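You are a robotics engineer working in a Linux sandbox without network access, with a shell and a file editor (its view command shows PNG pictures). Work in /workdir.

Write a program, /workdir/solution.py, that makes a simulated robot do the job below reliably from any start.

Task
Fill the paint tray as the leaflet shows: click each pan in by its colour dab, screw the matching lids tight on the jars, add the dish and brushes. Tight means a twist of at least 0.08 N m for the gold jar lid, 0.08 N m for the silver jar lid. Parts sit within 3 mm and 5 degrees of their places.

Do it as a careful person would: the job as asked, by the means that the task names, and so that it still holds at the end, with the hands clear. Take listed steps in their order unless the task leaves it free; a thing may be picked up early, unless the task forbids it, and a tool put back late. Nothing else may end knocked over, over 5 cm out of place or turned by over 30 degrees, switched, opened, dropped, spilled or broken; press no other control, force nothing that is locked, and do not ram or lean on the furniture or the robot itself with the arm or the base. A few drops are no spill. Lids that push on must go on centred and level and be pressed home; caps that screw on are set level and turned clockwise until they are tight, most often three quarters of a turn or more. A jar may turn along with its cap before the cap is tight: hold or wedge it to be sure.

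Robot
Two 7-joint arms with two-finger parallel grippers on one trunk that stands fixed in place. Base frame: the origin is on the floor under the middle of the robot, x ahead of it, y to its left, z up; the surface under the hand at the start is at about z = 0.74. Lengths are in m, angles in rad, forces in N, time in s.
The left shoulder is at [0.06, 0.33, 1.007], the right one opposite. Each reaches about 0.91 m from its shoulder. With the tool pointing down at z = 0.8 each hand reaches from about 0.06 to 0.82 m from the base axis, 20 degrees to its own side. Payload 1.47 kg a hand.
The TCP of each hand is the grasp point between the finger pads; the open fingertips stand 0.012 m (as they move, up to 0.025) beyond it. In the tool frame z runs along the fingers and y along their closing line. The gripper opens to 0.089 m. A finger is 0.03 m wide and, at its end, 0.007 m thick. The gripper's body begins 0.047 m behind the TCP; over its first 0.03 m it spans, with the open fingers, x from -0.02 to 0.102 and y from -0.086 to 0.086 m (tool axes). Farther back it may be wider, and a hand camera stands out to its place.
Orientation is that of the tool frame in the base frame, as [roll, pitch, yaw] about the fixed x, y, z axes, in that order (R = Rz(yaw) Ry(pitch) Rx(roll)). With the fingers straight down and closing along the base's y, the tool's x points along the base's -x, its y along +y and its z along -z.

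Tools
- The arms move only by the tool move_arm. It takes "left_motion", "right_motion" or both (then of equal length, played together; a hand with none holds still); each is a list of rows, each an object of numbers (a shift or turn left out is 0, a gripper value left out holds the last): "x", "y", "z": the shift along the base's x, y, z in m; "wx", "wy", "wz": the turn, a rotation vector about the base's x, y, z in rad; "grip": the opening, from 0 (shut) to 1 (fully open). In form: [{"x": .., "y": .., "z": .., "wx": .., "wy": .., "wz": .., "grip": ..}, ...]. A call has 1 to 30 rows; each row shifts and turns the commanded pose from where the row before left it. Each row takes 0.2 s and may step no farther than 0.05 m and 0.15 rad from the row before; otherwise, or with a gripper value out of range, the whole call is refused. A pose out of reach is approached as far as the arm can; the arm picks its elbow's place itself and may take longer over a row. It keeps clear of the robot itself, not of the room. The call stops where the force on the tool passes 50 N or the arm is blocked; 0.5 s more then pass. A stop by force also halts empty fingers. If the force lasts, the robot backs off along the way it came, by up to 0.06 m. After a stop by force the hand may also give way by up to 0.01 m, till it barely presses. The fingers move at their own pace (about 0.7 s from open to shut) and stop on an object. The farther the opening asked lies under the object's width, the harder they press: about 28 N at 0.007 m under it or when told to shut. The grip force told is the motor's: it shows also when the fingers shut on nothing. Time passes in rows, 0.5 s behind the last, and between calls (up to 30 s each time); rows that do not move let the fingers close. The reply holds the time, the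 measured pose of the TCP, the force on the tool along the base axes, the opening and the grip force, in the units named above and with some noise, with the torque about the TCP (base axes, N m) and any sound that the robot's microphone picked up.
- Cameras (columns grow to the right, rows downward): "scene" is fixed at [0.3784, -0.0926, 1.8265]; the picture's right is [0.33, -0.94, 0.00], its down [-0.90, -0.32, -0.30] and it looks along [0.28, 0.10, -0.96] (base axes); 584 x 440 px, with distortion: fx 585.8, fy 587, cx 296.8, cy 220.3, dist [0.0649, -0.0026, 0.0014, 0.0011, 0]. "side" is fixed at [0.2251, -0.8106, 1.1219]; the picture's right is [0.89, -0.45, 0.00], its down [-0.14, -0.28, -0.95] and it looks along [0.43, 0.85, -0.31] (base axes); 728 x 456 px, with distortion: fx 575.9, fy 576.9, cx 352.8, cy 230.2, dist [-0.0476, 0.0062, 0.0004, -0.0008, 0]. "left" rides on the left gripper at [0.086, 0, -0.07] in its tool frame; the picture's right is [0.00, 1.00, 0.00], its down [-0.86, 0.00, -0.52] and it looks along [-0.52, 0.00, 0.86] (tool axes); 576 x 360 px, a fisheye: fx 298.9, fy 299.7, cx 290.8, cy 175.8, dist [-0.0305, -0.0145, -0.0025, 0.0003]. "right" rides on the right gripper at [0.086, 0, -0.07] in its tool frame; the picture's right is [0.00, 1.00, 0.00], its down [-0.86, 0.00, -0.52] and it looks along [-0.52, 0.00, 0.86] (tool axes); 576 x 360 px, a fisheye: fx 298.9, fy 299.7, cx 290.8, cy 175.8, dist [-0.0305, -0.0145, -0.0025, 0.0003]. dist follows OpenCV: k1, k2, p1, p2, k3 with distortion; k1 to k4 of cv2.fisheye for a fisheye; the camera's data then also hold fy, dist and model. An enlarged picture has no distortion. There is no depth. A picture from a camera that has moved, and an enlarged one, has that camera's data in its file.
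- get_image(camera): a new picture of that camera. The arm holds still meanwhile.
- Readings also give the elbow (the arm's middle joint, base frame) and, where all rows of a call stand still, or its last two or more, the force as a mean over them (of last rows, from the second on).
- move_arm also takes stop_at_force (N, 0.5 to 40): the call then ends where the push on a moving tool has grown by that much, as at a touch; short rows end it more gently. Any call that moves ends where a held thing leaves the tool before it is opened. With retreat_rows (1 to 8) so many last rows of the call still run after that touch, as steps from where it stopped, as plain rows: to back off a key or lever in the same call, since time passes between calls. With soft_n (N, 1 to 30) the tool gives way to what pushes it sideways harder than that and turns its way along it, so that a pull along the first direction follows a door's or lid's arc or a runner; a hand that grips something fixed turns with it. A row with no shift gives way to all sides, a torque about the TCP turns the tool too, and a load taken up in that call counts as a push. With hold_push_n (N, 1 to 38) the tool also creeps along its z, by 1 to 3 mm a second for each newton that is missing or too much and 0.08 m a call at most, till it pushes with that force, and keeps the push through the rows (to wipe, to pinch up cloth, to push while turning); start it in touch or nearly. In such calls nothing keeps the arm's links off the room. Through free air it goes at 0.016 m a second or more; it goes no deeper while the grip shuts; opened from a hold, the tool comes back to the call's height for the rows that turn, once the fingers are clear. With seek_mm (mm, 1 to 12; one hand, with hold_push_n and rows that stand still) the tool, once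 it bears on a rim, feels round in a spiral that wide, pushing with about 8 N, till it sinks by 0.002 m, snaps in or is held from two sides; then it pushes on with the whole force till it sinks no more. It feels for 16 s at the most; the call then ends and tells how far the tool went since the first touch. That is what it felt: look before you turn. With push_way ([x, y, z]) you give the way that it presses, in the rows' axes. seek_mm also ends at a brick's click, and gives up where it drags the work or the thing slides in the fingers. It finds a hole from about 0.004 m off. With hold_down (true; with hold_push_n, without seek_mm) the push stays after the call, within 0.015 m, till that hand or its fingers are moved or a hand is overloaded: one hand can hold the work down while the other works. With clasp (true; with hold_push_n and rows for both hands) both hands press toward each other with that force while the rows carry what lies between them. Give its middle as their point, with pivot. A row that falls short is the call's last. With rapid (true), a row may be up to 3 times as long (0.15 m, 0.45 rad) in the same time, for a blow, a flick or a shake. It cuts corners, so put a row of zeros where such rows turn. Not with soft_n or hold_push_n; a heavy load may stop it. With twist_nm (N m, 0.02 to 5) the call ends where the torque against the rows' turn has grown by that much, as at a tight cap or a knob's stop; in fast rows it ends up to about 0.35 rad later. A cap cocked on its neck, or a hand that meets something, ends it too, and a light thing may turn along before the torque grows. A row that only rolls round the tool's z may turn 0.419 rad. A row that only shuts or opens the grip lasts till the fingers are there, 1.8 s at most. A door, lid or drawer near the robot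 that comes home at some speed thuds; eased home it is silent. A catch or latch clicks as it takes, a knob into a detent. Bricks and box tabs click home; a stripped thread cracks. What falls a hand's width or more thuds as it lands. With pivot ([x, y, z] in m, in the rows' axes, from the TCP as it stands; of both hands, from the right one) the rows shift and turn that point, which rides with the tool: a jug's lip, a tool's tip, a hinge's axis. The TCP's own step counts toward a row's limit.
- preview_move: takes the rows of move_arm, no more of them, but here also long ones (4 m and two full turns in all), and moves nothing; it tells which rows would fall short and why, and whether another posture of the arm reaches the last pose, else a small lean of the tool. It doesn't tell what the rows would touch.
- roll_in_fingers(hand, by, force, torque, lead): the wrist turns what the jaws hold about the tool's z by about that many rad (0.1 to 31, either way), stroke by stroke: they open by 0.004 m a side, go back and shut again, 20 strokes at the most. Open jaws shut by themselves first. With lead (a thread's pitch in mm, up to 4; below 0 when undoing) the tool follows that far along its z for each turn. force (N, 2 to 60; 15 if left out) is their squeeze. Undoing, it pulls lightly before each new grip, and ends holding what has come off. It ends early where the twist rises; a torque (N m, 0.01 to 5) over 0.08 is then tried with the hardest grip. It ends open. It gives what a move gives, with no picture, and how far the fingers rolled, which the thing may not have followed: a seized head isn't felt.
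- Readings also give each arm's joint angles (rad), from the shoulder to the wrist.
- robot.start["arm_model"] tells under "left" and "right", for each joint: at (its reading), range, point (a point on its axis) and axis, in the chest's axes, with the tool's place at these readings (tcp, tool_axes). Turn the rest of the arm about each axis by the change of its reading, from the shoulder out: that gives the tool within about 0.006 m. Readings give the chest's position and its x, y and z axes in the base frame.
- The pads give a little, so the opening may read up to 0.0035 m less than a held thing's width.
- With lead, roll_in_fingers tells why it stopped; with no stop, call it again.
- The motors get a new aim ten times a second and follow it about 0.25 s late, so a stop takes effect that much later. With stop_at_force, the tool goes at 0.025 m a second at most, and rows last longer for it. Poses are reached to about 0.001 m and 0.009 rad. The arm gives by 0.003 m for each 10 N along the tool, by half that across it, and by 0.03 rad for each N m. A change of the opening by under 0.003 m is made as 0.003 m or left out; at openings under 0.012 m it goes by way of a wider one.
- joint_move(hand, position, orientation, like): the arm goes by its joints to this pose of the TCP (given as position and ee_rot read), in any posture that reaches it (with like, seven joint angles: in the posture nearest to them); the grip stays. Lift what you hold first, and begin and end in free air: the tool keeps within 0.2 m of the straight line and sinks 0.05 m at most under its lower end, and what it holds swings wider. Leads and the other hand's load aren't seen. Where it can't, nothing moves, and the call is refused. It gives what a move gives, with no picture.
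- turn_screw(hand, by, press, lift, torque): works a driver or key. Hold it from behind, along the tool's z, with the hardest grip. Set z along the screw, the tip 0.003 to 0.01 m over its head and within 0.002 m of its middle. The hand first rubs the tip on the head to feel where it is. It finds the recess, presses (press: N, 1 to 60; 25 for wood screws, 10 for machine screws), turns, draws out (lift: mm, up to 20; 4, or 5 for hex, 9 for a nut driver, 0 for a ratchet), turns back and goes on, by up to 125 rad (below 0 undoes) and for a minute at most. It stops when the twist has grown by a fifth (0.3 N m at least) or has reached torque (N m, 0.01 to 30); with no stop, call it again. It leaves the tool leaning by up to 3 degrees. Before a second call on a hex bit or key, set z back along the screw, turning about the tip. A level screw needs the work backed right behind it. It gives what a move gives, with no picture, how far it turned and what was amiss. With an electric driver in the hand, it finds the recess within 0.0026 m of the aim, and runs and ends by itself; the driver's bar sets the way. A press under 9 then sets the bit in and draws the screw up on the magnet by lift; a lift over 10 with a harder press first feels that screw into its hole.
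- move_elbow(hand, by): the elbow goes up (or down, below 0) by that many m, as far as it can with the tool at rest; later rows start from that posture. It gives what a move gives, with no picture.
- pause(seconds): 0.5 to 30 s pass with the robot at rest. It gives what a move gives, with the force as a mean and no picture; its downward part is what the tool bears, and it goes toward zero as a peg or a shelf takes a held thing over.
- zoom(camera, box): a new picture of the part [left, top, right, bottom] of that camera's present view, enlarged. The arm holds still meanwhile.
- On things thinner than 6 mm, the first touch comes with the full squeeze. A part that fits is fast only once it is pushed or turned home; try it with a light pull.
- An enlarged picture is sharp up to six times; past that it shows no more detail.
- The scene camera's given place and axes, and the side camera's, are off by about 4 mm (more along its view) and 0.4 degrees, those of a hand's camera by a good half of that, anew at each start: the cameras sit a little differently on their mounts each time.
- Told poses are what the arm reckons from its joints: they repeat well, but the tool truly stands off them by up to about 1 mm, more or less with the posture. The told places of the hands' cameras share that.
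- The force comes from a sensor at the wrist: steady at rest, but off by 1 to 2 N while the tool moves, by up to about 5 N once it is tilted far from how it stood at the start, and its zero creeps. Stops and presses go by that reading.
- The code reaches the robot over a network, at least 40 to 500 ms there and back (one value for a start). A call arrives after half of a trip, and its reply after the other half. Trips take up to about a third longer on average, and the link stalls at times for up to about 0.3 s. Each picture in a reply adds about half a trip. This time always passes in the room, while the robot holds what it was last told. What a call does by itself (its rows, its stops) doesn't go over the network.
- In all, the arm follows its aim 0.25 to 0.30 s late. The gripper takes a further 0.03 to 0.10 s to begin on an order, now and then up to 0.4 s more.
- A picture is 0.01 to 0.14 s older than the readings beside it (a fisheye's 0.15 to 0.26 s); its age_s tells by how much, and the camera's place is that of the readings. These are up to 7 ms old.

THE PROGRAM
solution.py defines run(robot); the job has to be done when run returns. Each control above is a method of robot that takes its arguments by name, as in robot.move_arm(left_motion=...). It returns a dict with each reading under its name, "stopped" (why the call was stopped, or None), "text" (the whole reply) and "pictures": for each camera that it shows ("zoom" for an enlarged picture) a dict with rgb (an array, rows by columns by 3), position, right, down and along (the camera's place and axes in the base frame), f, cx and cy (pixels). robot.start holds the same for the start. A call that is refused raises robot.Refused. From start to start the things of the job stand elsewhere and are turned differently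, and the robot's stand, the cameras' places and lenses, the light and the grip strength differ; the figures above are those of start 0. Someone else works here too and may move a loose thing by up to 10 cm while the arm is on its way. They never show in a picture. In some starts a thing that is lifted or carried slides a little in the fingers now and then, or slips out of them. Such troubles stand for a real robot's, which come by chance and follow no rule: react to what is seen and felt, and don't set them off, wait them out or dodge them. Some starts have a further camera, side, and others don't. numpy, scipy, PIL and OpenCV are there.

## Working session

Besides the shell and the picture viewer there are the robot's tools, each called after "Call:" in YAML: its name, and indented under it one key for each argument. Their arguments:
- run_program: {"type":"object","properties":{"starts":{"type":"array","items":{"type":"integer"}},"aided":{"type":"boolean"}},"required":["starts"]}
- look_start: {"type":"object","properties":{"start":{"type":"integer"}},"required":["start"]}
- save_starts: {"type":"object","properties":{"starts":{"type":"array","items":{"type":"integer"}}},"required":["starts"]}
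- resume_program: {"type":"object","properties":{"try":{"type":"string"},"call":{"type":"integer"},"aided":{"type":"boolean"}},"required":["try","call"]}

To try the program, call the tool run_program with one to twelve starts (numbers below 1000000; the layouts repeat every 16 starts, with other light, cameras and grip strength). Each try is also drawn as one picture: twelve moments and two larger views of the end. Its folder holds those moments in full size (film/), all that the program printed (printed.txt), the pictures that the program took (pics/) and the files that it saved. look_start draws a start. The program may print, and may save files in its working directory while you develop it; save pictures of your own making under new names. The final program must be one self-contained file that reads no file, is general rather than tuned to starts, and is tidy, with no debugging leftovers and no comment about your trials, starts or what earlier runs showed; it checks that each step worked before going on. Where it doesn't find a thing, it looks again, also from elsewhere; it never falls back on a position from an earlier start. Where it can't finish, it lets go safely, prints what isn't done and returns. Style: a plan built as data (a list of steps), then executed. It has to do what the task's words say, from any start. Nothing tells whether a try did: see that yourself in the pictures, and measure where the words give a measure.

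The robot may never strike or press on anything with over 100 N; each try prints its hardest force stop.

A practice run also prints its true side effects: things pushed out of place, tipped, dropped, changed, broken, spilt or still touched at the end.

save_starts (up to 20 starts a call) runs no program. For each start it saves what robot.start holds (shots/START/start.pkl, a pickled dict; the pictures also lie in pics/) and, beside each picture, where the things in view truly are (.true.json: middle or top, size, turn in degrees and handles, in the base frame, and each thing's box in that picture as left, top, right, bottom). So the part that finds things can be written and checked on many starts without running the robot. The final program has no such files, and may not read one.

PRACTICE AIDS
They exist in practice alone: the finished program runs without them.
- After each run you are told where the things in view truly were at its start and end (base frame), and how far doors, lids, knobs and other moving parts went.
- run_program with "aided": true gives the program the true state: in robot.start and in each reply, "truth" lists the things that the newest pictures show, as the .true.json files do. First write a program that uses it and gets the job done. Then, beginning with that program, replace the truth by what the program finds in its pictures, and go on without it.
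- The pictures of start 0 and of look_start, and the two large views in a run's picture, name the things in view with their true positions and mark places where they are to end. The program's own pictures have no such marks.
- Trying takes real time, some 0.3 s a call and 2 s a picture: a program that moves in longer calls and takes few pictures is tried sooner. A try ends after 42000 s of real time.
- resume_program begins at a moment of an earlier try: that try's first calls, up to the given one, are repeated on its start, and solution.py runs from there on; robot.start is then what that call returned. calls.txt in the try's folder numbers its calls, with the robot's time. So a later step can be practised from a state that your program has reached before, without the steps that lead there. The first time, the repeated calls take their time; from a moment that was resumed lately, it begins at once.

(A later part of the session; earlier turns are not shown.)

View /workdir/v/a.png

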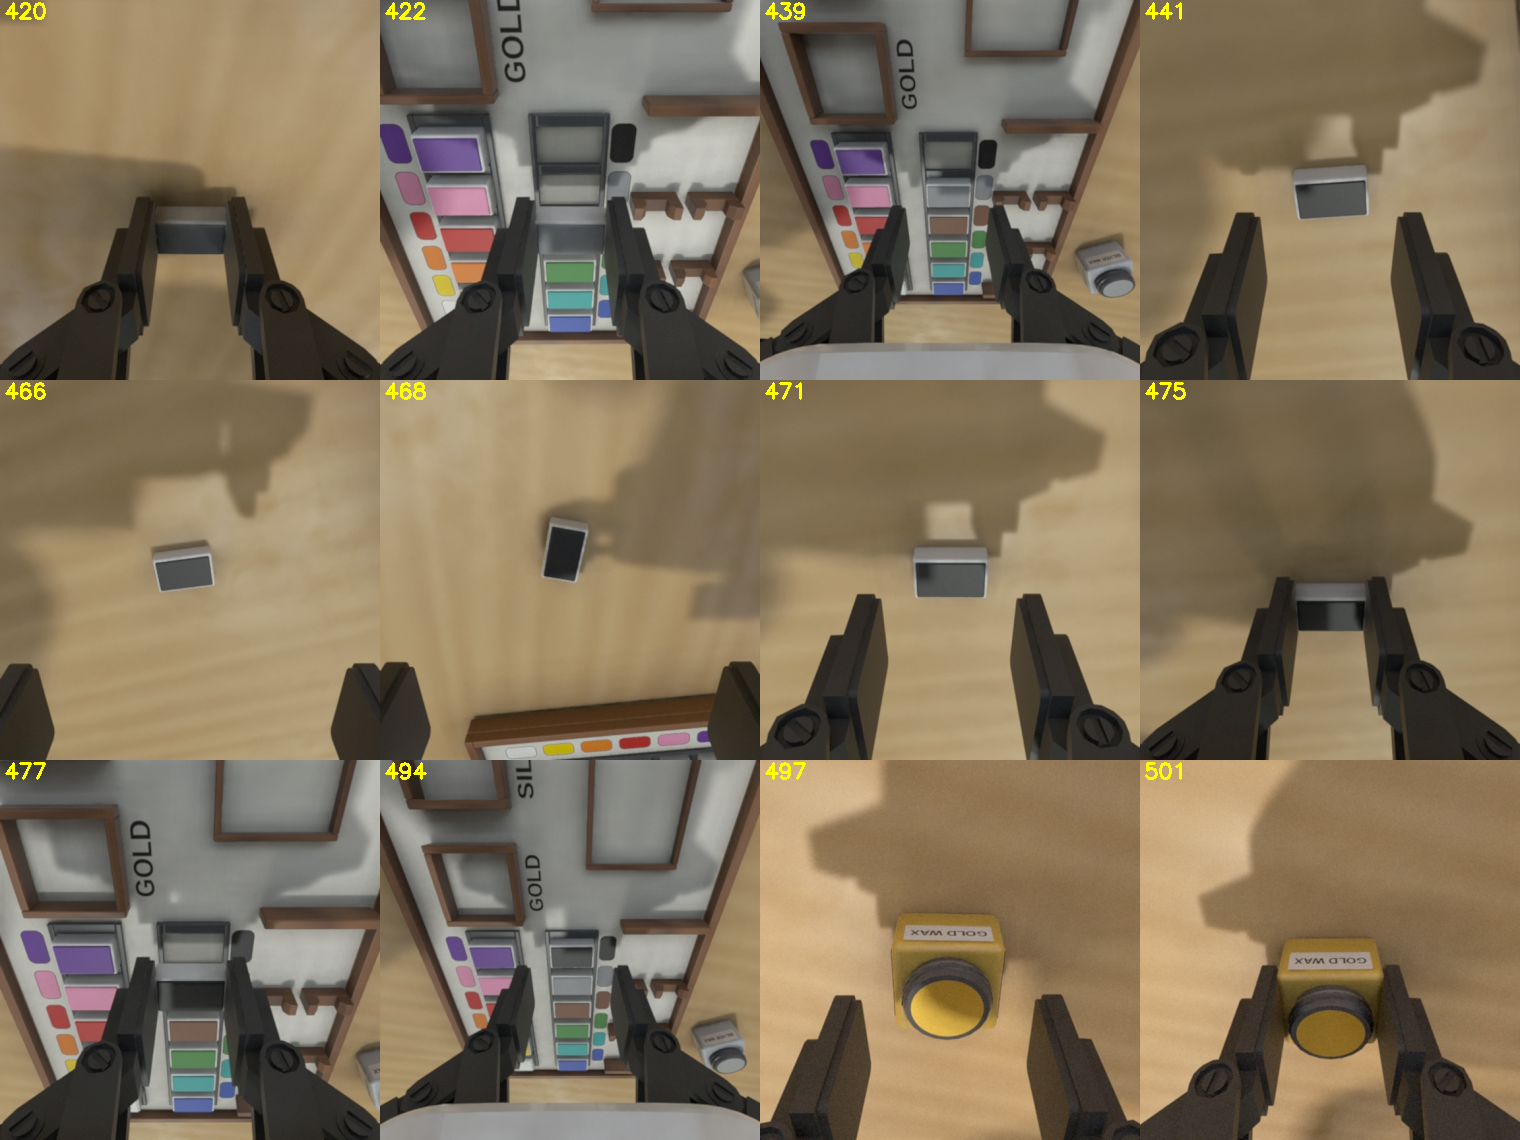

